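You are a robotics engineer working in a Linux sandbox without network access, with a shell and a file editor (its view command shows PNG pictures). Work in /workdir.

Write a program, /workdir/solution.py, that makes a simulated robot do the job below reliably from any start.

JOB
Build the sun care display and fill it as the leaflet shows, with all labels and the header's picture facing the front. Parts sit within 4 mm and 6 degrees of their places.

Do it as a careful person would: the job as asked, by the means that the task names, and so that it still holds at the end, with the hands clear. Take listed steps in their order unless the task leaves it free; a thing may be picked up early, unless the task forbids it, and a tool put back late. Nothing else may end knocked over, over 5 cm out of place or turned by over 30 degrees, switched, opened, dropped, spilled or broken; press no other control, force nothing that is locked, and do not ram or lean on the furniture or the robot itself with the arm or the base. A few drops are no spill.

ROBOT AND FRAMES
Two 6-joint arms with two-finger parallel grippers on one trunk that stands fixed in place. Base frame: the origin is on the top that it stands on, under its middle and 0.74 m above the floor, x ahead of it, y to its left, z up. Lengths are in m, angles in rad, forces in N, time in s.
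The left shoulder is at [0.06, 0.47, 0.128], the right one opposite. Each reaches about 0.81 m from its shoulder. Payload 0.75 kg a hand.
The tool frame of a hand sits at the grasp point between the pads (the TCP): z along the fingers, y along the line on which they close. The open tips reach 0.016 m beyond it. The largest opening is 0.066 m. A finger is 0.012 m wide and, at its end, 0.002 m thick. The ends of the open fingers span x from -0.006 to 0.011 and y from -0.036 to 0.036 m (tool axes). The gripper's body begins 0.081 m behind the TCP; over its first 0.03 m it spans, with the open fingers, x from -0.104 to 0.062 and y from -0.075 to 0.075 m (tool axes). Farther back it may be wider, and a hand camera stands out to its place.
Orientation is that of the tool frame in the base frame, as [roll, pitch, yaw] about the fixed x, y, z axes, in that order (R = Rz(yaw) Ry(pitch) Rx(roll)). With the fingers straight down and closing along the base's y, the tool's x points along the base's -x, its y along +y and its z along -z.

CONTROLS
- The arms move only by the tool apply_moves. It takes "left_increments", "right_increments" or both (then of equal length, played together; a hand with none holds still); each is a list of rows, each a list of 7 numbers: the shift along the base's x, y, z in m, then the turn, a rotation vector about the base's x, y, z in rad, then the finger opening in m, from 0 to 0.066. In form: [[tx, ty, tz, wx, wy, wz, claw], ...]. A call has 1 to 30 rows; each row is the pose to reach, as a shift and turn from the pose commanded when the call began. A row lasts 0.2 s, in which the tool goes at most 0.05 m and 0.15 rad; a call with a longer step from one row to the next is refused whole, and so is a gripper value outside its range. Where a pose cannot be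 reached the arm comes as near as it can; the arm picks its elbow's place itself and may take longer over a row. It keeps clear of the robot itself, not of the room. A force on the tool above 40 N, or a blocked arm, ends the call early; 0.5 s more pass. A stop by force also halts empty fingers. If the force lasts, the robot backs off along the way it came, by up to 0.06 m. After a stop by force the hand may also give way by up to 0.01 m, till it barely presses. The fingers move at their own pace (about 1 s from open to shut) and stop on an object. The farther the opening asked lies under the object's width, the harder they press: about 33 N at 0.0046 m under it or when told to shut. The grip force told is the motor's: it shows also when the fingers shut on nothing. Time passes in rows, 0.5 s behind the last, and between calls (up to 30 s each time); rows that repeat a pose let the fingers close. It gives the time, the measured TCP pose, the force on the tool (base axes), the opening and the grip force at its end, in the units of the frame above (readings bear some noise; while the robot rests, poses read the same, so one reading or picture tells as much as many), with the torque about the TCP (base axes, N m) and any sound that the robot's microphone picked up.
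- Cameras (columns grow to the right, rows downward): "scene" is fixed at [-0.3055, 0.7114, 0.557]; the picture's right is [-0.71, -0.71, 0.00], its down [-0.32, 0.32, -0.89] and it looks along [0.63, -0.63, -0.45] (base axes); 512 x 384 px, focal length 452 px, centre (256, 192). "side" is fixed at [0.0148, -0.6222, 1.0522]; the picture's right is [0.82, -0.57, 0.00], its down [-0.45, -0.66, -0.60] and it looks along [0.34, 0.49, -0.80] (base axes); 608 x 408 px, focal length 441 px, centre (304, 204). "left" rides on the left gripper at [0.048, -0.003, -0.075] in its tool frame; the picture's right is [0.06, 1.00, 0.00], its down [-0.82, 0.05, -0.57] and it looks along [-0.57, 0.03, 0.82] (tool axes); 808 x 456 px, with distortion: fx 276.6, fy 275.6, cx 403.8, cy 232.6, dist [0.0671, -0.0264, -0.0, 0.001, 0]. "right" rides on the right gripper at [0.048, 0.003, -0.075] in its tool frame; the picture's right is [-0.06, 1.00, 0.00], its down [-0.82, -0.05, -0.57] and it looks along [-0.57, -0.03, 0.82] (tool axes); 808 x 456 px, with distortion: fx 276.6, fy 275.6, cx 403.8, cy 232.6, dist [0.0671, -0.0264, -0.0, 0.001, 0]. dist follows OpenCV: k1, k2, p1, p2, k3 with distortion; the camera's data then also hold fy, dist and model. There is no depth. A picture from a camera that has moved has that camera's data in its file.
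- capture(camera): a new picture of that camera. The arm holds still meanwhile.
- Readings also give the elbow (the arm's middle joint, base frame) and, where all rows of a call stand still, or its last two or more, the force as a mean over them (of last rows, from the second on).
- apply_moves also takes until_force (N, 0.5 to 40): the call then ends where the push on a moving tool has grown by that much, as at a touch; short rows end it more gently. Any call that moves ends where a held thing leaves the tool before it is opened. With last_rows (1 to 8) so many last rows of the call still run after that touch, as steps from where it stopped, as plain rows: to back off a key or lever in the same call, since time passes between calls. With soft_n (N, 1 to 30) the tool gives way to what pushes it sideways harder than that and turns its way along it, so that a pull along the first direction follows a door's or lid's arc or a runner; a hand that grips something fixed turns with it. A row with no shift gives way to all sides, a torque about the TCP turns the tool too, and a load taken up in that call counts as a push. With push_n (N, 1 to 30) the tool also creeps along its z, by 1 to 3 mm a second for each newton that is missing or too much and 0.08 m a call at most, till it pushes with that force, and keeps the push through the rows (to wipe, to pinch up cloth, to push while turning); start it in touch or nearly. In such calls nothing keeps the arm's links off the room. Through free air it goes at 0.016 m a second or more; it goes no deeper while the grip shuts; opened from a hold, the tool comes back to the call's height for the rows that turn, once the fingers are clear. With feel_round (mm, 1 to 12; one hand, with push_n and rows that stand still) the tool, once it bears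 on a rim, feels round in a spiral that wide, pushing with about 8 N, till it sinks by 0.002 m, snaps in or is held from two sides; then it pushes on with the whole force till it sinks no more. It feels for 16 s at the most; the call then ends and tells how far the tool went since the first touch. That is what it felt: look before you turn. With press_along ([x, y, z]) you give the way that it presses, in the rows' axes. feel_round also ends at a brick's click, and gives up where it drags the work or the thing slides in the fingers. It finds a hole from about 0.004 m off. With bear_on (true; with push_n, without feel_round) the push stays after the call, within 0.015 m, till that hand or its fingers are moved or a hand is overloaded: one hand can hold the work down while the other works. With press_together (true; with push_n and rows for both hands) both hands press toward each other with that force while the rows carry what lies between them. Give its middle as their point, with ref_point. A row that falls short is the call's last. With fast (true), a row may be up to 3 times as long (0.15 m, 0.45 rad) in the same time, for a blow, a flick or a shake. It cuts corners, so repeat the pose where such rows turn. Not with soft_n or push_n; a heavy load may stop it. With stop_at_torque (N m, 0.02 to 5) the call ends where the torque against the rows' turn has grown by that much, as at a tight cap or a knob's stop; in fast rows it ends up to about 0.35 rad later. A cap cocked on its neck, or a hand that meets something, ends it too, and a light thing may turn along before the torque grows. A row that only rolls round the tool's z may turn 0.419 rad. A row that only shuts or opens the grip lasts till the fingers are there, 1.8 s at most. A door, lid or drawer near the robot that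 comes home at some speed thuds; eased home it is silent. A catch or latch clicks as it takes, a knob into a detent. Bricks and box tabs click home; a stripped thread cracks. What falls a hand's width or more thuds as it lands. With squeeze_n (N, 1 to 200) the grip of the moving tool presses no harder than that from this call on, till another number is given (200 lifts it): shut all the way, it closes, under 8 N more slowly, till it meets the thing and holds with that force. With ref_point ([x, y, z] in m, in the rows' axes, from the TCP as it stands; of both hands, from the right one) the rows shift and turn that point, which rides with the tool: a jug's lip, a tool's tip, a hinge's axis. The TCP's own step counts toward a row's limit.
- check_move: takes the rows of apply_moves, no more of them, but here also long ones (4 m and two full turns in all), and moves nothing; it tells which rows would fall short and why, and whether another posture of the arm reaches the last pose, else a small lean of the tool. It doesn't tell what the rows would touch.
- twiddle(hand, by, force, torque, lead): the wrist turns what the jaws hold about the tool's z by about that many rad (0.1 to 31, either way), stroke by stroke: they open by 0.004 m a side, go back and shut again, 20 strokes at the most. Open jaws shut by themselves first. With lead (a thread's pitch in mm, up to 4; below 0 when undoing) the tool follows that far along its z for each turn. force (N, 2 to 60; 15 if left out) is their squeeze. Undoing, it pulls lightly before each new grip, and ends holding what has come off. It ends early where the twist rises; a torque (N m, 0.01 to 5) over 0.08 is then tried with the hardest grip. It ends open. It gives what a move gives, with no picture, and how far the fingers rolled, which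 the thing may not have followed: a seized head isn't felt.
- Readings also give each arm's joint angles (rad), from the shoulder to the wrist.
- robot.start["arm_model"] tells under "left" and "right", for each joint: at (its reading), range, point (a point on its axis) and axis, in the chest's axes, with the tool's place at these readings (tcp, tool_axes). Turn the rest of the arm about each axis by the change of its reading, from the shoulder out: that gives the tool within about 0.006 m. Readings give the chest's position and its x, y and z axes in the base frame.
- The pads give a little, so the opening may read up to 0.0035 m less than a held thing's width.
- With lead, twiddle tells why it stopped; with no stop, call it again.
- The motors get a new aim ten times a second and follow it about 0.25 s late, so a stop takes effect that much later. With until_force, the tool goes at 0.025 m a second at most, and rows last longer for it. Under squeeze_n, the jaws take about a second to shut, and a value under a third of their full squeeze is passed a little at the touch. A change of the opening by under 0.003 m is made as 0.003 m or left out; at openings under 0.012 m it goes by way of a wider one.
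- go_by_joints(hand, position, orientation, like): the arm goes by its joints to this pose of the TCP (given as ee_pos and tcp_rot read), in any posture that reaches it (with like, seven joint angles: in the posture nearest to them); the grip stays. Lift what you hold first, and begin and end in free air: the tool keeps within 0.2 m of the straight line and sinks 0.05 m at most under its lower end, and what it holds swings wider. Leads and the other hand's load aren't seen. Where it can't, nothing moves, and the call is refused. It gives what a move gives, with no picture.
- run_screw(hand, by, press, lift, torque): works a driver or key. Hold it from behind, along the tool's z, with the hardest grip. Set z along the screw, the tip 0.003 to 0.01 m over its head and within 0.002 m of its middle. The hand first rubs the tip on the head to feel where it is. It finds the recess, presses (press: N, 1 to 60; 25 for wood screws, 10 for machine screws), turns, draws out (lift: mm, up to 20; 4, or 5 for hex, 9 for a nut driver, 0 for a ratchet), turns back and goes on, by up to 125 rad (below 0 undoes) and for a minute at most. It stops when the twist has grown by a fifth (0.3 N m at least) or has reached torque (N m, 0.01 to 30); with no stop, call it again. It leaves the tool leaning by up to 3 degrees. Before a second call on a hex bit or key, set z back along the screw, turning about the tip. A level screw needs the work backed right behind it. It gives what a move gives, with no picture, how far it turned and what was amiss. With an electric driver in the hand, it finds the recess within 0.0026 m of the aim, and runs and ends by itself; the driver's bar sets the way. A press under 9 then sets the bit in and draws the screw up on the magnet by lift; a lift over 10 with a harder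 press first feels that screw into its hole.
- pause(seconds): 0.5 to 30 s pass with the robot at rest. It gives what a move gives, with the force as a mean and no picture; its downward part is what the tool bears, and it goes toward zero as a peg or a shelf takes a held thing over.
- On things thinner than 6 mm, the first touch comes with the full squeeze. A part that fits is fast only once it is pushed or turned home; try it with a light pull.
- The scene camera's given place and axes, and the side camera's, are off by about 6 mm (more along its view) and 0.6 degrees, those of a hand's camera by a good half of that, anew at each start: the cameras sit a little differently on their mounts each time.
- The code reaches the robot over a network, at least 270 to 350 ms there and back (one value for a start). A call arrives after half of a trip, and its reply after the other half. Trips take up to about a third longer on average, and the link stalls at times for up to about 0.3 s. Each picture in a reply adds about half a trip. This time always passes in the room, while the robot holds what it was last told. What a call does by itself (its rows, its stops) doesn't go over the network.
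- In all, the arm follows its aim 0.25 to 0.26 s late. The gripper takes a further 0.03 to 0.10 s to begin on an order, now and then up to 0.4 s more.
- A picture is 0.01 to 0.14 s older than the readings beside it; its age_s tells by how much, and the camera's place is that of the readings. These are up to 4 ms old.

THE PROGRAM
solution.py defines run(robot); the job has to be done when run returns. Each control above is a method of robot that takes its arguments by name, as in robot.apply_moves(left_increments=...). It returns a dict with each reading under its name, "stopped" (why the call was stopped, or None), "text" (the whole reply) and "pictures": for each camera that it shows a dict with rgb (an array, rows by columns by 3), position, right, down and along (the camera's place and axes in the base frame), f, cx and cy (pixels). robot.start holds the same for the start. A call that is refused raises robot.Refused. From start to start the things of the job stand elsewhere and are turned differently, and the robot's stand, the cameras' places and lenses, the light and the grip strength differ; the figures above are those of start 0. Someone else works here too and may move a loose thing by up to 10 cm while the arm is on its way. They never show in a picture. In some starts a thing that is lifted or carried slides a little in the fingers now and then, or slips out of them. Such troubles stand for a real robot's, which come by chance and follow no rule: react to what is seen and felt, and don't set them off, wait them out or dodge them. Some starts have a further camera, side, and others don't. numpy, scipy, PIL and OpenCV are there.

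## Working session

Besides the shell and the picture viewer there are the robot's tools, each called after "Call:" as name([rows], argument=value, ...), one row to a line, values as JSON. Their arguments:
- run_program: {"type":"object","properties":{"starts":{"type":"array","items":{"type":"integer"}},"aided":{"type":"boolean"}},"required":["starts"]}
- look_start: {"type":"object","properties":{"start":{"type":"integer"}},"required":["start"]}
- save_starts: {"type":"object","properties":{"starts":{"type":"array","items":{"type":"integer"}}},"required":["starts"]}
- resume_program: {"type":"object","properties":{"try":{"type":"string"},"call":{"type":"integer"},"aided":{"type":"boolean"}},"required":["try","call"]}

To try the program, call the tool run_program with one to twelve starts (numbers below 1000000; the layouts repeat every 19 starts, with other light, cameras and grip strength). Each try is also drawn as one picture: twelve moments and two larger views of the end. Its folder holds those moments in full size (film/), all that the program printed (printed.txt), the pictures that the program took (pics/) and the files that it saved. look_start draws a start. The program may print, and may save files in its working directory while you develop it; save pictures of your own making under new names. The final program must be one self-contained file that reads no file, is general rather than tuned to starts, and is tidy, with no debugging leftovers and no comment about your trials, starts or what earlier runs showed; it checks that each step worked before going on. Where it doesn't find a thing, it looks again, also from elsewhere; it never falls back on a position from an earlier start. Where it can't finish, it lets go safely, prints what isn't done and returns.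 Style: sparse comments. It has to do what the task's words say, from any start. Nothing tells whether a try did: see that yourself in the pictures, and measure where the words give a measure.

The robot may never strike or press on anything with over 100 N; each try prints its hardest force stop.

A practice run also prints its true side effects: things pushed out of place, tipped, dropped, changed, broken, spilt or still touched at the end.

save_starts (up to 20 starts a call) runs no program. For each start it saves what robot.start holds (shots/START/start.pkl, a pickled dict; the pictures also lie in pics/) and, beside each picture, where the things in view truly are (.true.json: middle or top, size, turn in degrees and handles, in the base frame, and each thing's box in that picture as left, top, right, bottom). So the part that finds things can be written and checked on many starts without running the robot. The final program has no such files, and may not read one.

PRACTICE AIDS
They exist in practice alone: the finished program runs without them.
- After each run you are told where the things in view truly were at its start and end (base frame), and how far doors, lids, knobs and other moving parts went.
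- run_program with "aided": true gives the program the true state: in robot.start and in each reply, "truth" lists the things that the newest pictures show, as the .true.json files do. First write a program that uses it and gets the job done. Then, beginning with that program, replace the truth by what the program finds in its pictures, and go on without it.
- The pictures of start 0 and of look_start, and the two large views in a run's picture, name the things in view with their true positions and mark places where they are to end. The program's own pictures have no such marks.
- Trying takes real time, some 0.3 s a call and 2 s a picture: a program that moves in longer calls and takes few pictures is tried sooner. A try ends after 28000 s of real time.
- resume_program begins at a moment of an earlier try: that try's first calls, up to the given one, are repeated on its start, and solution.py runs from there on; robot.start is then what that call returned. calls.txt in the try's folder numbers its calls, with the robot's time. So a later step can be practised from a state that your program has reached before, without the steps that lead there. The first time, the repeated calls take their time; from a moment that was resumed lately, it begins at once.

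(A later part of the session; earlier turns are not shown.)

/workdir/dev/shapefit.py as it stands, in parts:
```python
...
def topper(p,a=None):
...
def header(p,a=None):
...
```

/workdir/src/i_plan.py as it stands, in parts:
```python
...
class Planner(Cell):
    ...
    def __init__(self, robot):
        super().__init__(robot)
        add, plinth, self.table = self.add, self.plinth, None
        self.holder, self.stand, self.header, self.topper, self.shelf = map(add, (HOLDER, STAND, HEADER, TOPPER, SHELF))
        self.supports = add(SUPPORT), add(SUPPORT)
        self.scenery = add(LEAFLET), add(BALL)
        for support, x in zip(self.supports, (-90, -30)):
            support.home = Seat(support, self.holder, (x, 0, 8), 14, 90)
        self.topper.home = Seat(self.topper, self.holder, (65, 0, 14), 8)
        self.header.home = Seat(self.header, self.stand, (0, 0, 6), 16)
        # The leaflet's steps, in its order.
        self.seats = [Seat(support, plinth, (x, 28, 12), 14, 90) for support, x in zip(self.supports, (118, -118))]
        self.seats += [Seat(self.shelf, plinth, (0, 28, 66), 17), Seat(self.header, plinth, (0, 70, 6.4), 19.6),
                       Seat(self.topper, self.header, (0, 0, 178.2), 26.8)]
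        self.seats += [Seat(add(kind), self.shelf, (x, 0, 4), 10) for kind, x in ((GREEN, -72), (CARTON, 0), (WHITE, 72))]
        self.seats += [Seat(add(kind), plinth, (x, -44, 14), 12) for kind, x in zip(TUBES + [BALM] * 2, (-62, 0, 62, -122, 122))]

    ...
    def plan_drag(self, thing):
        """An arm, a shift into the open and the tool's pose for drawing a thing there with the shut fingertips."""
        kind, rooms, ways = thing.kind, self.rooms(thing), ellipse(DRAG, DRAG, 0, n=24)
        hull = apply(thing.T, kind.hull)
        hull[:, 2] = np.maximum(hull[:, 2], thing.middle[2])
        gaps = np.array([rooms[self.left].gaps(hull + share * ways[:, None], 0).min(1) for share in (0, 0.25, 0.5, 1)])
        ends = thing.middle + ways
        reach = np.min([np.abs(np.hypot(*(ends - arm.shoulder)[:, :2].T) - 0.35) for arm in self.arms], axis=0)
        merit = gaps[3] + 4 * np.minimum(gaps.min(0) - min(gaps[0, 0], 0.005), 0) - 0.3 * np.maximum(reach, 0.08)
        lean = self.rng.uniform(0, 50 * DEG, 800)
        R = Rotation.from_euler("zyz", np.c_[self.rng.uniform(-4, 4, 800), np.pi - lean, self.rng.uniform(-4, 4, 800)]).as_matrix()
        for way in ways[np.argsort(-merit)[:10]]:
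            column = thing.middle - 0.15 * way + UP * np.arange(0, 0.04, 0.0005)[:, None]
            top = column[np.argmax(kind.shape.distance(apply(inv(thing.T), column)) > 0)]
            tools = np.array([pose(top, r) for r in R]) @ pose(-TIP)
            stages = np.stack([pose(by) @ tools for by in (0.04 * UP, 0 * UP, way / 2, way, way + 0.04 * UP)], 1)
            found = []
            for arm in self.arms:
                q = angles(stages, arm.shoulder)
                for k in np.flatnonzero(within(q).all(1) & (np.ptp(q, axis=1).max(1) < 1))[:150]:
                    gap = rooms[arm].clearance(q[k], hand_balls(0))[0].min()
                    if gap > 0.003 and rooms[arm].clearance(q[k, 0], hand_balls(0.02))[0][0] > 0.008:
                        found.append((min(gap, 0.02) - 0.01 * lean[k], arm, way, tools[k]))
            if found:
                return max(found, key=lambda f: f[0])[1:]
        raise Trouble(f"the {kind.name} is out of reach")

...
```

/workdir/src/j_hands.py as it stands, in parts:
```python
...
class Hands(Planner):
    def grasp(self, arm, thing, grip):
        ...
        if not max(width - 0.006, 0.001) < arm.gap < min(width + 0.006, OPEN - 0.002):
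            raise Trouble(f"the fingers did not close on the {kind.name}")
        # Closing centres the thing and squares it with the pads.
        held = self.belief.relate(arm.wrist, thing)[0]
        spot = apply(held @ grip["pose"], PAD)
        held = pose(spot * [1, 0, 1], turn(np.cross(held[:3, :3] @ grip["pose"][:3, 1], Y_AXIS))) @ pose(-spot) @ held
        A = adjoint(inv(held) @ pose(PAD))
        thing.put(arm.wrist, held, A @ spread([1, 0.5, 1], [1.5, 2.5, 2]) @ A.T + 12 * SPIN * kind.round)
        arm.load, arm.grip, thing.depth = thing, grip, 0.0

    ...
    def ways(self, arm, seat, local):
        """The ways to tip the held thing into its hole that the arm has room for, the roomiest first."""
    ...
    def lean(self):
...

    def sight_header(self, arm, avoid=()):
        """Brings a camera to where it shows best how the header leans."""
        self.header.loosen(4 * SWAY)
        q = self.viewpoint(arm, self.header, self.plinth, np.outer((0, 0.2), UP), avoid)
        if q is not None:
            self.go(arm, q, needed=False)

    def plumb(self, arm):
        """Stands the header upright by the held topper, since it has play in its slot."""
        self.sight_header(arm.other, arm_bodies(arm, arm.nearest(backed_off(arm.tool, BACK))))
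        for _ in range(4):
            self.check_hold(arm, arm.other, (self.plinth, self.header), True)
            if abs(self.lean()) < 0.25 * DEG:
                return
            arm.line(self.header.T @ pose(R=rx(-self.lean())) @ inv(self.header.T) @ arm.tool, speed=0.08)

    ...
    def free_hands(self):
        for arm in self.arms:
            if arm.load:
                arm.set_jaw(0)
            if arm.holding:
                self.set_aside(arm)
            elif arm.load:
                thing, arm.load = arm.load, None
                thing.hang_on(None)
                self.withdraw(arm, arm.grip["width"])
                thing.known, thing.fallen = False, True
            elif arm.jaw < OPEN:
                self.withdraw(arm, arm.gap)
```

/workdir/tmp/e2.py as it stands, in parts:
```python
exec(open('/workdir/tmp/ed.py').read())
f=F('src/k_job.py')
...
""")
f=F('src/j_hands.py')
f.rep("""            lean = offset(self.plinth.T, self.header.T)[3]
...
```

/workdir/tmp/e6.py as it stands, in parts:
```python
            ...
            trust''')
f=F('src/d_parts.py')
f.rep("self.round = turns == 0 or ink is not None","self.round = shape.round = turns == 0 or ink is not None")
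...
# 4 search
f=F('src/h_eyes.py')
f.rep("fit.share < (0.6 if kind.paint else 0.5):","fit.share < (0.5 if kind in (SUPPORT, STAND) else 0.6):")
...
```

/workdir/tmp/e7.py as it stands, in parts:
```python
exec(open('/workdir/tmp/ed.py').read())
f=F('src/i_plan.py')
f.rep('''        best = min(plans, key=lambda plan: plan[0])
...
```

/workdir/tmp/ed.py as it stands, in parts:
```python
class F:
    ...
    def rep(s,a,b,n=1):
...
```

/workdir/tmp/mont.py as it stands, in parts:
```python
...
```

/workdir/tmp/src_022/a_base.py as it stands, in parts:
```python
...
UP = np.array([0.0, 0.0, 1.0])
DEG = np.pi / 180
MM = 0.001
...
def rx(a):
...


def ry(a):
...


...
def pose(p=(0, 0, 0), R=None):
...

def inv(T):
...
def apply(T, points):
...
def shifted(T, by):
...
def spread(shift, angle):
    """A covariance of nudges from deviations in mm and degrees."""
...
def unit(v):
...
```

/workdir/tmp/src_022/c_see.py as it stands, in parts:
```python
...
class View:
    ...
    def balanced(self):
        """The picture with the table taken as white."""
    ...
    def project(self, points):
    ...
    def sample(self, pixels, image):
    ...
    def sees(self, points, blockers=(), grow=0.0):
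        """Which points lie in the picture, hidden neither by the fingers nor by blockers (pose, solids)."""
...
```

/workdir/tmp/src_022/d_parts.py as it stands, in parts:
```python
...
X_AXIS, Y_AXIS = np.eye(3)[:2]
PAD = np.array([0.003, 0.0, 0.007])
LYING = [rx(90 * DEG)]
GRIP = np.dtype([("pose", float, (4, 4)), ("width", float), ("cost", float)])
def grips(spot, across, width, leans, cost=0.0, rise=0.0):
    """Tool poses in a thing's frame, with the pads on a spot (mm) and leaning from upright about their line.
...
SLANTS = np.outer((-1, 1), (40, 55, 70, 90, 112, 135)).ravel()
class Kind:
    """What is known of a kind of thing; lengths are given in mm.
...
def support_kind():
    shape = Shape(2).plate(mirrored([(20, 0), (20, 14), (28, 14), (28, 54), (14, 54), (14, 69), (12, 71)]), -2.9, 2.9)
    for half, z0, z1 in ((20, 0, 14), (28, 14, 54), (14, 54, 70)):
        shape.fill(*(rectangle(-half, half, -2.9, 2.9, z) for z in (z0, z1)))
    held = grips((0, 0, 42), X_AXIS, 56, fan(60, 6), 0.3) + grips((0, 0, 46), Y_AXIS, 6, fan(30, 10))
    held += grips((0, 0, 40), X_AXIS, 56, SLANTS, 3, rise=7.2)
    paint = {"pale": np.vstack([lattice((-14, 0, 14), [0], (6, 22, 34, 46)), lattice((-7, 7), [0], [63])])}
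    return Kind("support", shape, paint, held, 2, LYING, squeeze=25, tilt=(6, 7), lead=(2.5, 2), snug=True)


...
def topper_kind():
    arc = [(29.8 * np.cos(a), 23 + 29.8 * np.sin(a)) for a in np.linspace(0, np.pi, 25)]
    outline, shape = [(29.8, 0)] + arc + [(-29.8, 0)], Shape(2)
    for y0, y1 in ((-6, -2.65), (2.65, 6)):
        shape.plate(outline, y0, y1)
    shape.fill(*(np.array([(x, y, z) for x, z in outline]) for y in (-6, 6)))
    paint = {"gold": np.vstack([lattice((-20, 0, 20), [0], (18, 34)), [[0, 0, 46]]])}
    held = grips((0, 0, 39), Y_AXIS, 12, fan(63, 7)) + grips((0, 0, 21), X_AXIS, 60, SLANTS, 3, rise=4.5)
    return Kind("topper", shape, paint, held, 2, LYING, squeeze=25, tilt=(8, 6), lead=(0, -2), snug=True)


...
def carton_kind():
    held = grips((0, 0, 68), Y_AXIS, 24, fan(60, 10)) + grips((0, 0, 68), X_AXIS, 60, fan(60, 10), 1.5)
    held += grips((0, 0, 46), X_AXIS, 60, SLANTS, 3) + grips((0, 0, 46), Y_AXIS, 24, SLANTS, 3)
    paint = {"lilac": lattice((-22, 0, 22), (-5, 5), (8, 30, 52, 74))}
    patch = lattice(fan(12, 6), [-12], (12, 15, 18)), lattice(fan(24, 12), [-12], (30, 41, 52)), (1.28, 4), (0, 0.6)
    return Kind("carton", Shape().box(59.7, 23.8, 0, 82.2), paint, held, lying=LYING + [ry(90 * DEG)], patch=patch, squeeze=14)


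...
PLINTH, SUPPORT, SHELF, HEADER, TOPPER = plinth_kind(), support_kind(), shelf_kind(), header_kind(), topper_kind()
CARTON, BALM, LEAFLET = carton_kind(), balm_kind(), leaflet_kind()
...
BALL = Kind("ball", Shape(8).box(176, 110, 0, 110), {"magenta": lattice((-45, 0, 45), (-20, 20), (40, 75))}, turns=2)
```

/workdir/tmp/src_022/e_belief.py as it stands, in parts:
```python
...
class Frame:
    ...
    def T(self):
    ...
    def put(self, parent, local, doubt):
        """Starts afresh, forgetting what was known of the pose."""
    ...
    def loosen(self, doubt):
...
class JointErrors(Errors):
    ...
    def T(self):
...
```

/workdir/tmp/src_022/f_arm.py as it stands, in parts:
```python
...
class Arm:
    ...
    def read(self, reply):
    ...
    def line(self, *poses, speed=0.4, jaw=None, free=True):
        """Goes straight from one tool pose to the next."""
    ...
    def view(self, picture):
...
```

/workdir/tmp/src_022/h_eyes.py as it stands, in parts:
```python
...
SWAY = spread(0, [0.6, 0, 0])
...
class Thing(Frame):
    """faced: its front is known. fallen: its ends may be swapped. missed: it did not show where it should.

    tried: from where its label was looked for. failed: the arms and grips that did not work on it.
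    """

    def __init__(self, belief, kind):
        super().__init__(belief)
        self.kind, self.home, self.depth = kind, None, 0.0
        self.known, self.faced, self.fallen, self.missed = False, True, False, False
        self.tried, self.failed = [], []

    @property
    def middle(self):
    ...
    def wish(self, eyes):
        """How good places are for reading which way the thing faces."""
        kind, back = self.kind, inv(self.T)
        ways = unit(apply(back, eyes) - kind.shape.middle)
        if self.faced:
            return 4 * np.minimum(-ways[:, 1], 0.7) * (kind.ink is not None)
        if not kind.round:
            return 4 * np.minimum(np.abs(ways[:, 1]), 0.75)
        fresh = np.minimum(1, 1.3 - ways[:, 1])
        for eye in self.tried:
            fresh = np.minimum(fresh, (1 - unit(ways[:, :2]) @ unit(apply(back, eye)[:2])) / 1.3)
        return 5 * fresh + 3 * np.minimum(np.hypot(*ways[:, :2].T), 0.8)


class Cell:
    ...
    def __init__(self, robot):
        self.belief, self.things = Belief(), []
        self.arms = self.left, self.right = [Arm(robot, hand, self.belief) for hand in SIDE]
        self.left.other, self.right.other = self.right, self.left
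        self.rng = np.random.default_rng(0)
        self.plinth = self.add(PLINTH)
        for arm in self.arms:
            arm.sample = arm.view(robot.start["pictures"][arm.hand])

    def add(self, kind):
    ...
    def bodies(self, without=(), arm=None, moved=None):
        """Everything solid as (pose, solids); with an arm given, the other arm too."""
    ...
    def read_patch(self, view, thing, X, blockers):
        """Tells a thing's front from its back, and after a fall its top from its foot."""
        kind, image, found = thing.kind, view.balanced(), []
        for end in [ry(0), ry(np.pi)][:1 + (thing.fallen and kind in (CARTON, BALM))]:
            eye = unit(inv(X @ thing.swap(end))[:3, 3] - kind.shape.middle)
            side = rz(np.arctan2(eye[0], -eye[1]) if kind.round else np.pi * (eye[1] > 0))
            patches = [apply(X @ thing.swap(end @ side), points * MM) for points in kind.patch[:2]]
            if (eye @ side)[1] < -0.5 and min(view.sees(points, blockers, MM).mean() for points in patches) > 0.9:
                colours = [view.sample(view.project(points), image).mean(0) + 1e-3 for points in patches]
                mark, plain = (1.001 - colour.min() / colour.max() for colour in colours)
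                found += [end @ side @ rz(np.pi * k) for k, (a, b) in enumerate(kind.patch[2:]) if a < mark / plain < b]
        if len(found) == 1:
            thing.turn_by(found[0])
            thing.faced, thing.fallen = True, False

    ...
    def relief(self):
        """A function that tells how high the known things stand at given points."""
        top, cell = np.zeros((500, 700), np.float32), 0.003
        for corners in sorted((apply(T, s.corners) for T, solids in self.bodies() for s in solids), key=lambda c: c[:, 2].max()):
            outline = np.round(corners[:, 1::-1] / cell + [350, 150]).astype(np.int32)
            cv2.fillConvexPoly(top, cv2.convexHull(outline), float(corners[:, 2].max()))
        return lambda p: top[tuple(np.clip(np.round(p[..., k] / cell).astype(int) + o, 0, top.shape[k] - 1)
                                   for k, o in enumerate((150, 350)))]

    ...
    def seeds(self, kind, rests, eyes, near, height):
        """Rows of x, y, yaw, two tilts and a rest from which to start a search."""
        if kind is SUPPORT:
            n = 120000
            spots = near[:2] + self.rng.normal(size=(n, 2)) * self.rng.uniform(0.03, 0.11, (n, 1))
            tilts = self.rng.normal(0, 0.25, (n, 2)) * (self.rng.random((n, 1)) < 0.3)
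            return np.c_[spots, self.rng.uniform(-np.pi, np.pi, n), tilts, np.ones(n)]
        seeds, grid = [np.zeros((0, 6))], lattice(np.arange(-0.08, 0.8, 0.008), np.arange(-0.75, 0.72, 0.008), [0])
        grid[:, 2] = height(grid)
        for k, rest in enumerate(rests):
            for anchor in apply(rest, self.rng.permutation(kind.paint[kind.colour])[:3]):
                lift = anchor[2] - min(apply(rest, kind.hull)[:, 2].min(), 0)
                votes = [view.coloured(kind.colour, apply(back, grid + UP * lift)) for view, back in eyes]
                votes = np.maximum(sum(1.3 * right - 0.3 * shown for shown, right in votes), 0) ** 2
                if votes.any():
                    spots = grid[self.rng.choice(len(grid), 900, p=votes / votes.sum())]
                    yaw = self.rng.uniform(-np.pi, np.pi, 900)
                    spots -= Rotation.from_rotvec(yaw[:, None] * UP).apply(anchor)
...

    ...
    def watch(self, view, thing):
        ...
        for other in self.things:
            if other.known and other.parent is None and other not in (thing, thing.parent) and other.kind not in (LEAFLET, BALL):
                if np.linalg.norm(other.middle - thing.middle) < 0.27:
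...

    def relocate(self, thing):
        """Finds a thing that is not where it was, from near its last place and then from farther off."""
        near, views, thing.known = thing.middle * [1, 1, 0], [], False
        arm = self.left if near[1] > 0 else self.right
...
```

```bash
cd /workdir && cat src/c_see.py; cat dev/lib.py
```

```text
# ---------------------------------------------------------------- pictures

MOUNT = {hand: pose([0.048, -0.003 * side, -0.075], rz((90 - 3.4 * side) * DEG) @ rx(-35.1 * DEG))
         for hand, side in (("left", 1), ("right", -1))}

# hue, its tolerance, least and most saturation
COLOURS = {"yellow": (44, 7, 0.5, 1), "orange": (20, 10, 0.48, 1), "blue": (215, 11, 0.38, 1), "green": (121, 28, 0.22, 1),
           "teal": (192, 11, 0.4, 1), "sky": (196, 14, 0.2, 1), "lilac": (266, 22, 0.15, 1), "pink": (337, 16, 0.28, 0.68),
           "cream": (43, 11, 0.15, 0.48), "wood": (30, 8, 0.3, 0.68), "gold": (35, 15, 0.62, 1),
           "magenta": (335, 16, 0.7, 1), "pale": (0, 180, 0, 0.27)}


class View:
    """A hand camera's picture. Poses given to its methods are in the camera's frame."""

    def __init__(self, picture, lens=np.zeros(3)):
        self.rgb = np.ascontiguousarray(picture["rgb"][..., :3])
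        self.light = cv2.GaussianBlur(np.uint16((np.arange(256) / 255) ** 2.1 * 255 * 256)[self.rgb], (0, 0), 0.6)
        self.focal = np.array([picture["f"], picture.get("fy", picture["f"])]) * (1 + lens[0])
        self.centre = np.array([picture["cx"], picture["cy"]]) + lens[1:3]
        self.bend = np.array(picture.get("dist", np.zeros(5)), float)
        self.size = np.array(self.rgb.shape[1::-1])
        self.free = np.ones(self.rgb.shape[:2], np.uint8)
        self.ridges, self.paints, self.bare = None, None, self.free

    def smooth(self):
        return cv2.GaussianBlur(self.rgb.astype(np.float32), (0, 0), 0.6)

    def balanced(self):
        """The picture with the table taken as white."""
        image = self.smooth()
        pixels = image[::4, ::4][self.free[::4, ::4] > 0]
        pale = pixels[pixels.min(1) > 0.7 * pixels.max(1)]
        return image / np.float32(np.median(pale[pale.sum(1) >= np.median(pale.sum(1))], axis=0) + 0.1 if len(pale) else 200)

    def paint_map(self):
        """For each pixel two bits per colour, clear and faint."""
        if self.paints is None:
            h, s, v = cv2.split(cv2.cvtColor(self.balanced(), cv2.COLOR_RGB2HSV))
            self.paints = np.zeros(h.shape, np.uint32)
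            for k, (hue, width, least, most) in enumerate(COLOURS.values()):
                off = 180 - np.abs(np.abs(h - hue) - 180)
                clear = (off <= width) & (s >= least) & (s <= most) & (v > 0.2)
                faint = (off <= width + 4) & (s >= 0.45 * least) & (s <= most + 0.1) & (v > 0.1)
                self.paints |= (clear + 2 * faint.astype(np.uint32)) << 2 * k
        return self.paints

    def cover(self, clouds):
        """Leaves the outlines of these points out of the search for colours."""
        self.bare = self.free.copy() if clouds else self.free
        for points in clouds:
            if points[:, 2].min() > 0.02:
                hull = cv2.convexHull(np.clip(self.project(points), -5000, 5000).astype(np.int32))
                cv2.fillConvexPoly(self.bare, hull, 0)
                cv2.polylines(self.bare, [hull], True, 0, 9)

    def coloured(self, colour, points, faintly=False):
        """Which points show at all, and which of them in a colour."""
        pixels = self.project(points) + 0.5
        x, y = (np.clip(pixels[..., k], 0, self.size[k] - 1) for k in (0, 1))
        shown = (x == pixels[..., 0]) & (y == pixels[..., 1]) & (points[..., 2] > 0.03)
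        spot = y.astype(int), x.astype(int)
        shown &= self.bare[spot] > 0
        return shown, shown & (self.paint_map()[spot] >> 2 * list(COLOURS).index(colour) + faintly & 1 > 0)

    def project(self, points):
        n = points[..., :2] / np.maximum(points[..., 2:], 1e-3)
        x, y = n[..., 0], n[..., 1]
        r = np.minimum(x * x + y * y, 3.2)
        k1, k2, p1, p2 = self.bend[:4]
        g = 1 + k1 * r + k2 * r * r
        bent = np.stack([x * g + 2 * p1 * x * y + p2 * (r + 2 * x * x), y * g + p1 * (r + 2 * y * y) + 2 * p2 * x * y], -1)
        return bent * self.focal + self.centre

    def sample(self, pixels, image):
        grid = pixels.reshape(-1, pixels.shape[-2], 2).astype(np.float32)
        out = cv2.remap(image, grid, None, cv2.INTER_LINEAR, borderMode=cv2.BORDER_REPLICATE)
        return out.reshape(pixels.shape[:-1] + out.shape[2:])

    def sees(self, points, blockers=(), grow=0.0):
        """Which points lie in the picture, hidden neither by the fingers nor by blockers (pose, solids)."""
        pixels = self.project(points)
        ok = (points[:, 2] > 0.02) & (pixels > 3).all(1) & (pixels < self.size - 4).all(1)
        spot = pixels[ok].astype(int)
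        ok[ok] = self.free[spot[:, 1], spot[:, 0]] > 0
        for X, solids in blockers:
            back = inv(X)
            for solid in solids:
                middle = apply(X, solid.middle)
                near = np.flatnonzero(ok)
                near = near[np.linalg.norm(np.cross(unit(points[near]), middle), axis=1) < solid.radius + abs(grow)]
                if len(near):
                    ok[near] = ~solid.hides(back[:3, 3], apply(back, points[near]), grow)
        return ok

    def trace(self, shape, X, blockers=()):
        """The shape's visible edge points: index, pixel, normal, sign of the change in brightness along it."""
        index = np.flatnonzero(shape.outline(inv(X)[:3, 3])[0])
        points = apply(X, shape.points[index])
        ok = self.sees(points, [(X, shape.solids)], -0.5 * MM)
        ok[ok] = self.sees(points[ok], blockers, 0.8 * MM)
        index, points = index[ok], points[ok]
        pixels = self.project(points)
        run = self.project(points + 1e-4 * shape.along[index] @ X[:3, :3].T) - pixels
        ok = np.linalg.norm(run, axis=1) > 0.25e-4 * self.focal[0] / points[:, 2]
        normals = unit(run[:, ::-1] * [-1, 1])
        inward = self.project(points + 1e-4 * shape.dark[index] @ X[:3, :3].T) - pixels
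        sign = -np.sign(np.round((inward * normals).sum(1), 9))
        return index[ok], pixels[ok], normals[ok], sign[ok]

    def edges(self, pixels, normals, sign, reach):
        """For each point, how far along its normal the likeliest edge lies, and how strong that is."""
        steps = np.arange(-np.ceil(reach) - 1.5, np.ceil(reach) + 1.6, 0.5)
        grid = pixels[:, None] + steps[:, None] * normals[:, None]
        side = normals[:, None, ::-1] * [-1, 1]
        colours = sum(self.sample(grid + k * side, self.light) / 256 for k in (-1, 0, 1)) / 3
        change = colours[:, 2:] - colours[:, :-2]
        strength = np.linalg.norm(change, axis=2) * 40 / (colours.mean((1, 2))[:, None] + 12) ** 0.9
        strength[change.sum(2) * sign[:, None] < 0] = 0
        a, b, c = strength[:, :-2], strength[:, 1:-1], strength[:, 2:]
        where = steps[2:-2]
        score = np.where((b >= a) & (b > c), np.minimum(b, 25) * np.exp(-(where / reach) ** 2), 0)
        score *= self.sample(grid[:, 2:-2], self.free)
        pick = np.arange(len(pixels)), score.argmax(1)
        a, b, c = a[pick], b[pick], c[pick]
        return where[pick[1]] + 0.25 * np.clip((a - c) / np.minimum(a - 2 * b + c, -1e-6), -1, 1), b * (score[pick] > 0)

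    def slopes(self, points, X, normals):
        """How each point moves along its normal with a nudge of X."""
        c = apply(X, points)
        n = normals * self.focal / c[:, 2:]
        pull = np.c_[n, -(n * c[:, :2]).sum(1) / c[:, 2]] @ X[:3, :3]
        return np.c_[pull, np.cross(points, pull)]

    def refine(self, shape, X, expected, doubt, blockers=(), reaches=(5, 4, 3, 2, 1.5, 1.5)):
        """Pulls the shape onto the picture's edges, starting at X."""
        prior = np.linalg.inv(doubt)
        for reach in reaches:
            index, pixels, normals, sign = self.trace(shape, X, blockers)
            if len(index) < 12:
                return None
            gap, strength = self.edges(pixels, normals, sign, reach)
            J, away = self.slopes(shape.points[index], X, normals), offset(X, expected)
            J[:, 5] *= not shape.round
            trust = np.clip((strength - 2.5) / 8, 0, 1) * min(1.0, 40 / len(index)) / 0.5 ** 2
            x = np.zeros(6)
            for _ in range(4):
                w = trust / (1 + ((gap - J @ x) / (0.35 * reach)) ** 2) ** 2
                x = np.linalg.solve(J.T @ (J * w[:, None]) + prior, J.T @ (w * gap) + prior @ away)
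            X = X @ nudge(x)
        left = gap - J @ x
        J = np.c_[J, ((pixels - self.centre) * normals).sum(1), normals]
        hit = (strength > 3.5) & (np.abs(left) < 0.9)
        return Fit(X, J.T @ (J * w[:, None]), J.T @ (w * left), hit, (x - away) @ prior @ (x - away))

    def ridge_maps(self):
        """Edge strength by direction, at half size and widened a little."""
        if self.ridges is None:
            image = self.smooth()
            gx, gy = (cv2.Sobel(image, cv2.CV_32F, *d, scale=1 / 8) for d in ((1, 0), (0, 1)))
            gain = 100 / (image.mean(2) + 60) * self.free
            xx, xy, yy = (cv2.blur((a * b).sum(2), (3, 3)) for a, b in ((gx, gx), (gx, gy), (gy, gy)))
            maps = []
            for a in np.arange(8) * np.pi / 8:
                across = np.maximum(np.cos(a) ** 2 * xx + np.sin(2 * a) * xy + np.sin(a) ** 2 * yy, 0)
                ridge = np.clip((np.sqrt(across) - 1.5 * np.sqrt(np.maximum(xx + yy - across, 0))) * gain / 8, 0, 1)
                maps.append(cv2.GaussianBlur(cv2.dilate(ridge, np.ones((3, 3))), (0, 0), 1.5)[::2, ::2])
            self.ridges = np.pad(np.uint8(np.array(maps) * 255), ((0, 0), (1, 1), (1, 1)))
        return self.ridges

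    def ridge(self, pixels, runs):
        """How much of an edge there is at pixels, running in given directions."""
        maps = self.ridge_maps()
        facing = np.round(np.arctan2(runs[..., 0], -runs[..., 1]) * 8 / np.pi).astype(int) % 8
        spot = np.clip(np.round(pixels / 2).astype(int) + 1, 0, np.array(maps.shape[:0:-1]) - 1)
        return maps[facing, spot[..., 1], spot[..., 0]] / 255

    def find(self, shape, expected, doubt, blockers=()):
        """The best fit of the shape within the doubt about its expected pose."""
        index, pixels, normals, _ = self.trace(shape, expected, blockers)
        if len(index) < 12:
            return None
        index, pixels, normals = (v[::1 + len(index) // 160] for v in (index, pixels, normals))
        points = shape.points[index]
        J = self.slopes(points, expected, normals)
        root = np.linalg.cholesky(doubt)
        sizes, ways = np.linalg.eigh((J @ root).T @ (J @ root) / len(J))
        starts = [expected]
        if sizes.sum() > 1.5 ** 2:
            flow = np.stack([self.slopes(points, expected, np.eye(2)[k] + 0 * normals) @ root for k in (0, 1)], 1)
            rng = np.random.default_rng(0)
            tries = rng.normal(size=(int(np.clip(40 * np.prod(np.sqrt(np.maximum(sizes / 4, 1))), 300, 20000)), 6))
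            for shrink in (0.3, 0.12, 0):
                score = self.ridge(pixels + np.einsum("nij,kj->kni", flow, tries), normals[:, ::-1] * [-1, 1]).mean(1)
                score -= 0.004 * (tries ** 2).sum(1)
                tries = tries[np.argsort(-score)]
                best = []
                for t in tries[:400]:
                    if len(best) < 12 and all(((t - b) @ ways) ** 2 @ sizes > 3 ** 2 for b in best):
                        best.append(t)
                tries = np.vstack([best, np.repeat(best, 120, 0) + rng.normal(size=(120 * len(best), 6)) * shrink])
            starts += [expected @ nudge(root @ t) for t in best[:4]]
        fits = [self.refine(shape, X, expected, doubt, blockers) for X in starts]
        return max((f for f in fits if f), key=lambda f: f.merit, default=None)


class Fit:
    """A shape's pose in a camera's frame, with what the picture tells about that pose and the lens."""

    def __init__(self, X, info, pull, hit, surprise):
        self.X, self.info, self.pull, self.surprise = X, info, pull, surprise
        self.count, self.share = int(hit.sum()), float(hit.mean())
        self.merit = self.count / (len(hit) + 20) - 0.002 * surprise


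def finger_edges(gap):
    shape = Shape(1.5)
    for s in (-1, 1):
        near, outer, far, root, knee = (np.array([x, s * (gap / 2 / MM + y), z]) for x, y, z in (
            (8.6, 0, 15.8), (8.6, 2.1, 15.8), (-0.9, 0, 15.8), (-19.6, 5.2, -34.7), (17, 19, -24.7)))
        shape.edge(near, far, UP, -UP, True, (0, s, 0))
        shape.edge(far, root, UP, -UP, True, (0, s, 0))
        shape.edge(outer, knee, UP, -UP, True, (-1, 0, 0))
    shape.done().outline = lambda eye: (shape.marked, shape.marked)
    return shape


def mask_fingers(view, mount, gap):
    for s in (-1, 1):
        for piece in ([(8.6, 0, 15.8), (8.6, 2.1, 15.8), (-0.9, 0, 15.8), (-32, 8.6, -68), (20, 25, -40), (0, 40, -62)],
                      [(21.5, 12, -36), (21.5, 40, -36), (21.5, 70, -36), (0, 70, -66), (-20, 12, -66)]):
            corners = (np.array(piece) + [0, gap / 2 / MM, 0]) * [1, s, 1] * MM
            hull = cv2.convexHull(np.round(view.project(apply(inv(mount), corners))).astype(np.int32))
            cv2.fillConvexPoly(view.free, hull, 0)
            cv2.polylines(view.free, [hull], True, 0, 7)


import sys,glob,os,pickle,time,json
os.environ['OMP_NUM_THREADS']=os.environ['OPENBLAS_NUM_THREADS']='1'
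for f in sorted(glob.glob('/workdir/src/*.py')): exec(compile(open(f).read(),f,'exec'))
sys.path[:0]=['/workdir/tmp','/workdir/dev']
from mont import mont
np.set_printoptions(precision=2,suppress=True,linewidth=200)
KINDS={k.name:k for v in list(globals().values()) for k in (v if isinstance(v,list) else [v]) if isinstance(k,Kind)}
class Rec:
    def __init__(s,d):
        s.d=d=d if d.startswith('/') else glob.glob(f'/workdir/runs/{d}')[0];s.__dict__.update(pickle.load(open(d+'/rec.pkl','rb')))
        s.caps=[r for r in s.rec if r[0]=='capture']
        s.before=[];last=s.start
        for r in s.rec:
            if r[0]=='capture': s.before.append(last)
            elif 'left_ee_pos' in r[2] and not isinstance(r[2],str): last=r[2]
        s.files=[f for f in sorted(glob.glob(d+'/pics/*.png'),key=lambda f:int(os.path.basename(f).split('_')[0]))][-len(s.caps):]
    def picture(s,n):
        k=n-s.first-1;h=s.caps[k][1]['camera'];assert h in s.files[k]
        return dict(s.caps[k][2]['pictures'][h],rgb=cv2.imread(s.files[k])[:,:,::-1].copy())
class Diverged(BaseException): pass
class Replay:
    class Refused(Exception): pass
    def __init__(s,rec,k=0,n=None): s.R=rec;s.start=rec.start;s.k=k;s.n=rec.first if n is None else n
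    def __getattr__(s,name):
        def f(**kw):
            if s.k>=len(s.R.rec) or s.R.rec[s.k][0]!=name: raise Diverged(f'{s.k} {name}')
            m=s.R.rec[s.k][2];s.k+=1
            if isinstance(m,str): raise s.Refused(m)
            if name=='capture': s.n+=1;m=dict(m,pictures={kw['camera']:s.R.picture(s.n)})
            return m
        return f
def overlay(R,n,z=1.0,kinds=None,crop=None,size=400,marks=True):
    p=R.picture(n);fs=[f for f in R.fits if f['n']==n and (not kinds or any(f['kind'].startswith(k) for k in kinds))]
    v=View(p,fs[0]['lens'] if fs else np.zeros(3))
    if fs: mask_fingers(v,fs[0]['mount'],fs[0]['gap'])
    if crop and fs:
        f=fs[-1];X=f['X'] if f['X'] is not None else f['exp'];sh=KINDS[f['kind']].shape
        c=apply(X,sh.middle*[1,1,crop[1]]);px=v.project(c);h=crop[0]*MM*277/c[2];z=size/2/h;o=px+h;W=H=size
    else: o=v.size-1.;W,H=(v.size*z).astype(int)
    im=cv2.warpAffine(v.rgb[:,:,::-1].copy(),np.array([[-1/z,0,o[0]],[0,-1/z,o[1]]]),(W,H),flags=cv2.INTER_CUBIC|cv2.WARP_INVERSE_MAP)
    for f in fs if marks else ():
        sh=KINDS[f['kind']].shape
        for X,fitted in([(f['X'],1)] if f['ok'] else [(f['exp'],0),(f['X'],1)]):
            if X is None: continue
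            i,px,nn,sg=v.trace(sh,X)
            if not len(i): continue
            g,st=v.edges(px,nn,sg,1.5)
            for a,ok in zip((o-px)*z,(st>3.5)&(abs(g)<.9)): cv2.circle(im,tuple(int(round(x*8)) for x in a),6,((0,255,0) if ok else (0,0,255)) if fitted else (255,0,255),-1,cv2.LINE_AA,3)
    return im
def sag(q,sh=np.zeros(3)):
    T, elbow, wrist = (v[0] for v in frames(q, sh))
    out = np.array([np.cos(q[0]), np.sin(q[0]), 0])
    e, w, t = ((p - sh) @ out for p in (elbow, wrist, T[:3, 3]))
    return np.array([0,2.8*(3.9 * e + 4.4 * (e + w) + 3.9 * (w + t)), 2.4*(4.4 * (w - e) + 3.9 * (w + t - 2 * e)),0,0,0])*1e-3
def load_ck(path,robot=None):
    class U(pickle.Unpickler):
        def persistent_load(s,p): return robot if p[0]=='robot' else KINDS[p[1]] if p[0]=='kind' else globals()[p[1]]
    return U(open(path,'rb')).load()
def last_ck(d): return load_ck(max(glob.glob(d+'/ck_*.pkl'),key=lambda f:int(f.split('_')[-1][:-4])))[0]
def job_at(R,call):
    f=max((f for f in glob.glob(R.d+'/ck_*.pkl') if int(f.split('_')[-1][:-4])<=call),key=lambda f:int(f.split('_')[-1][:-4]))
    job=load_ck(f)[0]
    return job
def view_at(R,job,n):
    k=n-R.first-1;h=R.caps[k][1]['camera'];arm=getattr(job,h);m=R.before[k]
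    arm.reading=angles(pose(m[h+'_ee_pos'],Rotation.from_euler('xyz',m[h+'_tcp_rot']).as_matrix()),arm.shoulder);arm.gap=m[h+'_finger_gap']
    v=arm.view(R.picture(n));v.n=n;v.truth=R.caps[k][2].get('truth');return v
def draw(v,items,centre=None,half=.09,size=300):
    C=v.arm.camera_at(v.reading);c=apply(inv(C),centre);px=v.project(c);h=half*277/max(c[2],.05);z=size/2/h;o=px+h
    im=cv2.warpAffine(v.rgb[:,:,::-1].copy(),np.array([[-1/z,0,o[0]],[0,-1/z,o[1]]]),(size,size),flags=cv2.INTER_CUBIC|cv2.WARP_INVERSE_MAP)
    for kind,T,col in items:
        for a in (o-v.trace(kind.shape,inv(C)@T)[1])*z: cv2.circle(im,tuple(int(round(x*8)) for x in a),6,col,-1,cv2.LINE_AA,3)
    return im
```

```bash
cd /workdir && cat tmp/lean.py; grep -n "plan \|TROUBLE\|DRAG\|INDUCED\|search" runs/023_start38/log.txt | sed -n '20,80p' | cut -c1-190
```

```text
exec(open('/workdir/dev/lib.py').read())
import re
E=[]
for d in sorted(glob.glob('/workdir/runs/023_*')):
    L=open(d+'/log.txt').read()
    if 'STRAIGHTEN' not in L: continue
    R=Rec(d);L=L.split('STRAIGHTEN')[1].split('\n');out=[]
    for i,l in enumerate(L):
        m=re.match(r' *(\d+) +[\d.]+  #(\d+)([LR]) plinth',l)
        if not m: continue
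        call,n=int(m.group(1)),int(m.group(2));job=job_at(R,call)
        for s in job.seats:
            if s.thing.parent is not s.parent: s.thing.put(s.parent,s.local,IN_SLOT);s.thing.depth=s.depth
        v=view_at(R,job,n);v.arm.other.reading=PARK*[-v.arm.other.side,1,1,1,1,1];v.arm.wrist.fade(0)
        job.header.put(job.plinth,job.seats[3].local,spread([.6,.3,.2],[1.3,.05,.15]))
        job.topper.put(job.header,job.seats[4].local,spread([.7,.4,.3],[1,.5,.5]))
        r=[job.track(v,job.plinth),job.track(v,job.header)];a=job.lean()/DEG;r.append(job.track(v,job.topper));b=job.lean()/DEG
        tp=[t for t in v.truth if 'topper' in t['name']];pl=[t for t in R.start['truth'] if 'plinth' in t['name']][0]
        true=-(tp[0]['centre'][0]-pl['centre'][0]-.07)/.205/DEG if tp else np.nan
        old=[x for x in L[i:i+5] if re.search(r' lean -?[\d.]+$',x)][0].split()[-1]
        out.append(f"{n}{m.group(3)} {''.join(str(x)[0] for x in r)} true {true:.2f} old {old} new {a:.2f} {b:.2f}")
    print(d[-7:],' | '.join(out))
293: 179  485.2   INDUCED DROP [284 274 142]
294: 182  492.7   TROUBLE the arm stopped: the held thing left the tool _go/go
313: 192  518.5    search topper True [296 311 26] err[3.2 -0.2 0.3] -0.2d lean 0.0/0
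325: 196  532.5  plan 1.5 L w12 spot[0 0 39] z[0.47 0.00 -0.88] 
430: 244  648.7  plan 1.5 R w24 spot[0 0 80] z[-0.53 0.53 -0.67] 
496: 277  726.1  plan 3.8 R w24 spot[0 0 68] z[0.17 0.00 -0.98] STAGE [190 -30]
509: 286  746.8   INDUCED DROP [203 -55 155]
510: 289  756.4   TROUBLE the arm stopped: the held thing left the tool _go/go
532: 299  781.3    search carton True [229 -10 30] err[2.4 -0.4 0.4] -0.4d lean 89.8/90
558: 311  812.2  plan 7.3 R w24 spot[0 0 68] z[0.87 0.00 -0.50] STAGE [160 120]
587: 335  884.5  TROUBLE there is no grip for the carton plan
588: 335  884.5  DRAG carton
598: 341  907.4   TROUBLE the arm stopped: stopped in row 8 (left hand): the force on the tool passed its limit at 40 N (the readings are from after the stop); the commanded pose is now the 
611: 346  918.2  TROUBLE there is no grip for the carton plan
612: 346  918.2  DRAG carton
624: 352  939.9   TROUBLE the arm stopped: stopped in row 8 (left hand): the force on the tool passed its limit at 45 N (the readings are from after the stop); the commanded pose is now the 
637: 357  951.0  plan 22.5 L w60 spot[0 0 46] z[0.00 -0.93 0.37] STAGE [334 309]
681: 377 1001.2  plan 5.9 L w60 spot[0 0 68] z[0.00 -0.64 -0.77] STAGE [160 240]
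721: 396 1047.4  plan 1.6 L w60 spot[0 0 68] z[0.00 0.17 -0.98] 
800: 426 1111.5  plan 0.2 R w24 spot[0 0 80] z[-0.20 0.35 -0.91] 
873: 455 1181.1  plan 0.6 R w8 spot[0 0 106] z[-0.64 0.00 -0.77] 
893: 465 1200.7   INDUCED DROP [275 -66 188]
897: 468 1210.8   TROUBLE the arm stopped: the held thing left the tool _go/go
927: 479 1241.4    search yellow tube True [182 -121 13] err[2.0 -0.3 -0.0] 14.8d lean 97.4/96
941: 483 1257.0  plan 25.0 R w33 spot[0 0 36] z[-0.16 -0.91 0.37] STAGE [292 -362]
984: 504 1315.3  plan 8.0 R w33 spot[0 0 36] z[-0.11 -0.63 -0.77] STAGE [190 180]
997: 511 1335.0   TROUBLE the yellow tube is not between the fingers pick/grasp
1024: 524 1372.3    search yellow tube True [341 -394 14] err[0.6 -2.4 1.0] 16.0d lean 97.5/96
1036: 528 1389.5  plan 8.0 R w33 spot[0 0 36] z[-0.22 -0.60 -0.77] STAGE [160 180]
1078: 549 1454.5  plan 0.0 L w8 spot[0 0 106] z[0.00 0.00 -1.00] 
1146: 579 1518.7  plan 5.9 L w8 spot[0 0 106] z[0.77 0.00 -0.64] 
1222: 613 1603.6  plan 0.5 R w8 spot[0 0 106] z[-0.17 0.00 -0.98] 
1298: 647 1681.5  plan 1.9 L w24 spot[0 0 59] z[0.00 -0.59 -0.81] 
1363: 677 1754.5  plan 0.2 R w24 spot[0 0 59] z[0.15 -0.15 -0.98] 
```

```bash
cd /workdir && cp -r src tmp/src_023 && echo '{}' > tmp/cfg.json && cat > tmp/e1.py <<'EOF'
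exec(open('/workdir/tmp/ed.py').read())
f=F('src/j_hands.py')
f.rep('''        self.header.loosen(4 * SWAY)
        q = self''','''        header, topper = self.seats[3:5]
        self.header.put(self.plinth, header.local @ pose(R=rx(self.lean())), spread([0.6, 0.3, 0.2], [1.3, 0.05, 0.15]))
        if not self.topper.held:
            self.topper.put(self.header, topper.local, spread([0.7, 0.4, 0.3], [1, 0.5, 0.5]))
        q = self''')
f.rep('''arm.line(self.header.T @ pose(R=rx(-self.lean())) @ inv(self.header.T) @ arm.tool, speed=0.08)''',
'''arm.line(shifted(arm.tool, self.header.T[:3, 1] * 0.2 * self.lean()), speed=0.08)''')
f.rep('''arm.load, arm.grip, thing.depth = thing, grip, 0.0''','''arm.load, arm.grip, thing.depth, thing.lost = thing, grip, 0.0, None''')
f=F('src/d_parts.py')
f.rep('''LYING = [rx(90 * DEG)]''','''LYING, ON_EDGE = [rx(90 * DEG)], [ry(90 * DEG)]''')
f.rep('''    held += grips((0, 0, 40), X_AXIS, 56, SLANTS, 3, rise=7.2)
''','''    held += grips((0, 0, 40), X_AXIS, 56, SLANTS, 3, rise=7.2) + grips((0, 0, 42), Y_AXIS, 6, SLANTS, 3, rise=14)
''')
f.rep('''Kind("support", shape, paint, held, 2, LYING, squeeze''','''Kind("support", shape, paint, held, 2, LYING + ON_EDGE, squeeze''')
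f.rep('''lying=LYING + [ry(90 * DEG)], patch''','''lying=LYING + ON_EDGE, patch''')
f.rep('''Kind("topper", shape, paint, held, 2, LYING, squeeze''','''Kind("topper", shape, paint, held, 2, LYING + ON_EDGE, squeeze''')
f=F('src/h_eyes.py')
f.rep('''tilts, np.ones(n)]''','''tilts, self.rng.choice(3, n, p=(0.25, 0.5, 0.25))]''')
f.rep('''self.kind, self.home, self.depth = kind, None, 0.0''','''self.kind, self.home, self.lost, self.depth = kind, None, None, 0.0''')
f.rep('''    """faced: its front is known. fallen: its ends may be swapped. missed: it did not show where it should.

    tried: from where its label was looked for. failed: the arms and grips that did not work on it.
''','''    """faced: its front is known. fallen: its ends may be swapped. missed: it did not show where it should.

    tried: from where its label was looked for. failed: the arms and grips that did not work on it.
    lost: where it left the fingers.
''')
f.rep('''near, views, thing.known = thing.middle * [1, 1, 0], [], False''','''near, views, thing.known = (thing.middle if thing.lost is None else thing.lost) * [1, 1, 0], [], False''')
f.rep('''        if not kind.round:
            return 4 * np.minimum(np.abs(ways[:, 1]), 0.75)
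        fresh = np.minimum(1, 1.3 - ways[:, 1])
        for eye in self.tried:
            fresh = np.minimum(fresh, (1 - unit(ways[:, :2]) @ unit(apply(back, eye)[:2])) / 1.3)
        return 5 * fresh + 3 * np.minimum(np.hypot(*ways[:, :2].T), 0.8)
''','''        fresh = np.minimum(1, 1.3 - ways[:, 1] * kind.round)
        for eye in self.tried:
            fresh = np.minimum(fresh, (1 - unit(ways[:, :2]) @ unit(apply(back, eye)[:2])) / 1.3)
        return 5 * fresh + (3 * np.minimum(np.hypot(*ways[:, :2].T), 0.8) if kind.round else 4 * np.minimum(np.abs(ways[:, 1]), 0.75))
''')
f.rep('''        kind, image, found = thing.kind, view.balanced(), []
''','''        kind, image, found = thing.kind, view.balanced(), []
        thing.tried.append(apply(thing.T, inv(X)[:3, 3]))
''')
f.rep('''            if (eye @ side)[1] < -0.5 and min(view.sees(points, blockers, MM).mean() for points in patches) > 0.9:
                colours = [view.sample(view.project(points), image).mean(0) + 1e-3 for points in patches]
''','''            shown = [view.sees(points, blockers, MM) for points in patches]
            if (eye @ side)[1] < -0.5 and min(map(np.mean, shown)) > 0.7:
                colours = [view.sample(view.project(points[ok]), image).mean(0) + 1e-3 for points, ok in zip(patches, shown)]
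''')
f.rep('''        for corners in sorted((apply(T, s.corners) for T, solids in self.bodies() for s in solids), key=lambda c: c[:, 2].max()):
''','''        blocks = [apply(T, s.corners) for T, solids in self.bodies(self.scenery) for s in solids]
        for corners in sorted(blocks, key=lambda c: c[:, 2].max()):
''')
f.rep('''        self.plinth = self.add(PLINTH)
''','''        self.plinth, *self.scenery = map(self.add, (PLINTH, LEAFLET, BALL))
''')
f.rep('''other not in (thing, thing.parent) and other.kind not in (LEAFLET, BALL):''','''other not in (thing, thing.parent, *self.scenery):''')
f=F('src/i_plan.py')
f.rep('''        self.scenery = add(LEAFLET), add(BALL)
''','')
f.rep('''            column = thing.middle - 0.15 * way + UP * np.arange(0, 0.04, 0.0005)[:, None]''','''            column = thing.middle - 0.15 * way + UP * np.arange(0, 0.08, 0.0005)[:, None]''')
f=F('src/j_hands.py')
f.rep('''thing.known, thing.fallen = False, True''','''thing.known, thing.fallen, thing.lost = False, True, thing.middle''')
EOF
python3 tmp/e1.py; cat src/b_shape.py | sed -n 1,117p; (time python3 tmp/fall2.py 023_start33:1:support 023_start37:1:support 023_start42:1:support) > tmp/o1.txt 2>&1 & (python3 tmp/fall2.py 023_start32:0:support 023_start35:0:support 023_start40:0:support "023_start36:9:orange tube") > tmp/o2.txt 2>&1; wait; cat tmp/o1.txt tmp/o2.txt | cut -c1-260
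```

```text
# ---------------------------------------------------------------- shapes

class Solid:
    """A convex body."""

    def __init__(self, corners):
        self.corners = np.array(corners, float)
        self.planes = np.unique(np.round(ConvexHull(self.corners).equations, 6), axis=0)
        self.middle = (self.corners.min(0) + self.corners.max(0)) / 2
        self.radius = np.linalg.norm(self.corners - self.middle, axis=1).max()

    def distance(self, points):
        return (points @ self.planes[:, :3].T + self.planes[:, 3]).max(-1)

    def hides(self, eye, points, grow=0.0):
        at_eye = self.planes[:, :3] @ eye + self.planes[:, 3] - grow
        slope = (points - eye) @ self.planes[:, :3].T
        slope[np.abs(slope) < 1e-12] = 1e-12
        t = -at_eye / slope
        enter = np.where(slope < 0, t, 0).max(1)
        leave = np.where(slope > 0, t, 1).min(1)
        return np.maximum(enter, 0) < np.minimum(leave, 1)


def lattice(xs, ys, zs):
    return np.array([[x, y, z] for x in xs for y in ys for z in zs], float)


def thinned(points, cell):
    return points[np.unique(np.round(points / cell), axis=0, return_index=True)[1]]


def rectangle(x0, x1, y0, y1, z):
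    return np.array([[x0, y0, z], [x1, y0, z], [x1, y1, z], [x0, y1, z]], float)


def mirrored(half):
    return half + [(-x, z) for x, z in half[::-1]]


def ellipse(a, b, z, x=0.0, y=0.0, n=40):
    t = np.arange(n) * 2 * np.pi / n
    return np.c_[x + a * np.cos(t), y + b * np.sin(t), np.full(n, z)]


class Shape:
    """Points on a thing's edges with the two faces that meet there, and the bodies that fill it.

    Lengths are given in mm. The origin is under the middle, and -y is the front.
    """

    def __init__(self, step=3.0):
        self.step, self.rows, self.solids, self.round = step, [], [], False

    def edge(self, a, b, face, other, marked, dark=(0, 0, 0)):
        n = max(1, round(np.linalg.norm(b - a) / self.step))
        for share in (np.arange(n) + 0.5) / n:
            self.rows.append(np.r_[(a + (b - a) * share) * MM, unit(b - a), face, other, dark, marked])

    def skin(self, rings, marked=None):
        """The surface through rings that run counterclockwise about the way from the first to the last."""
        rings = np.array(rings, float)
        ahead = np.roll(rings, -1, axis=1)
        faces = unit(np.cross(ahead[1:] - rings[:-1], rings[1:] - ahead[:-1]))
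        way = np.broadcast_to(unit(rings[-1].mean(0) - rings[0].mean(0)), faces[:1].shape)
        stack = np.concatenate([-way, faces, way])
        for i, j in np.ndindex(rings.shape[:2]):
            sharp = stack[i, j] @ stack[i + 1, j] < 0.85
            self.edge(rings[i, j], ahead[i, j], stack[i, j], stack[i + 1, j], sharp if marked is None else i in marked)
            if i + 1 < len(rings):
                self.edge(rings[i, j], rings[i + 1, j], faces[i, j], faces[i, j - 1], faces[i, j] @ faces[i, j - 1] < 0.85)
        return self

    def fill(self, *rings):
        self.solids.append(Solid(np.vstack([r[::1 + len(r) // 21] for r in rings]) * MM))
        return self

    def box(self, x, y, z0, z1):
        rings = [rectangle(-x / 2, x / 2, -y / 2, y / 2, z) for z in (z0, z1)]
        return self.skin(rings).fill(*rings)

    def lathe(self, sections, marked=()):
        """A body of convex sections, each a list of (half width, half depth, height)."""
        self.skin([ellipse(*ring) for i, section in enumerate(sections) for ring in section[i > 0:]], marked)
        for section in sections:
            self.fill(*(ellipse(*ring) for ring in section))
        return self

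    def plate(self, outline, y0, y1):
        """A flat piece whose outline (x, z) runs counterclockwise as seen from the front."""
        return self.skin([[(x, y, z) for x, z in outline] for y in (y1, y0)])

    def hole(self, ring):
        for a, b in zip(ring, np.roll(ring, -1, axis=0)):
            self.edge(a, b, UP, UP, True, np.cross(UP, unit(b - a)))
        return self

    def done(self):
        rows = np.array(self.rows)
        self.points, self.along, self.face, self.other, self.dark = np.split(rows[:, :15], 5, axis=1)
        self.marked = rows[:, 15] > 0
        self.corners = np.vstack([s.corners for s in self.solids] or [self.points])
        self.low, self.high = self.corners.min(0), self.corners.max(0)
        self.middle = (self.low + self.high) / 2
        return self

    def distance(self, points):
        return np.min([solid.distance(points) for solid in self.solids], axis=0)

    def outline(self, eye):
        """Which points lie on an edge that shows toward an eye, and which of them on the silhouette."""
        sight = unit(eye - self.points)
        a, b = (self.face * sight).sum(1), (self.other * sight).sum(1)
        rim = (a > 0) != (b > 0)
        return rim | (self.marked & (np.minimum(a, b) > 0.1)), rim


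023_start33 [37, 38, 39] [0.27 0.09 0.  ] {((0.313, -0.188, 0.048), -90.0, 0), ((0.213, 0.151, 0.028), 50.0, 90)}
  -> True [0.2  0.15 0.02] 102.64016427335486 16s
023_start37 [37, 38, 39] [0.38 0.21 0.  ] {((0.363, -0.138, 0.048), -90.0, 0), ((0.375, 0.231, 0.036), -14.0, 0)}
  -> True [0.37 0.23 0.04] 0.0 17s
023_start42 [36, 37, 38] [0.38 0.21 0.  ] {((0.363, -0.038, 0.048), 90.0, 0), ((0.372, 0.218, 0.062), -89.0, 0)}
  -> True [0.37 0.22 0.06] 0.0 14s

real	0m48.909s
user	0m47.967s
sys	0m0.481s
023_start32 [22, 23, 24] [0.33 0.17 0.  ] {((0.337, 0.377, 0.044), -107.0, 0), ((0.213, 0.232, 0.003), -21.0, 90)}
  -> True [0.21 0.23 0.  ] 90.25593460230554 19s
023_start35 [22, 23, 24] [0.42 0.07 0.  ] {((0.448, 0.081, 0.016), 3.0, 115), ((0.259, 0.276, 0.044), -79.0, 0)}
  -> True [0.45 0.08 0.01] 113.39736165607512 15s
023_start40 [22, 23, 24] [0.45 0.22 0.  ] {((0.45, 0.205, 0.003), -96.0, 90), ((0.307, 0.422, 0.044), -97.0, 0)}
  -> True [ 0.45  0.2  -0.  ] 92.25158974601261 19s
023_start36 [235, 236, 237] [0.4  0.03 0.  ] {((0.533, -0.062, 0.017), -137.0, 90)}
  -> False [ 0.52 -0.05  0.02] 93.80342736272605 2s
```

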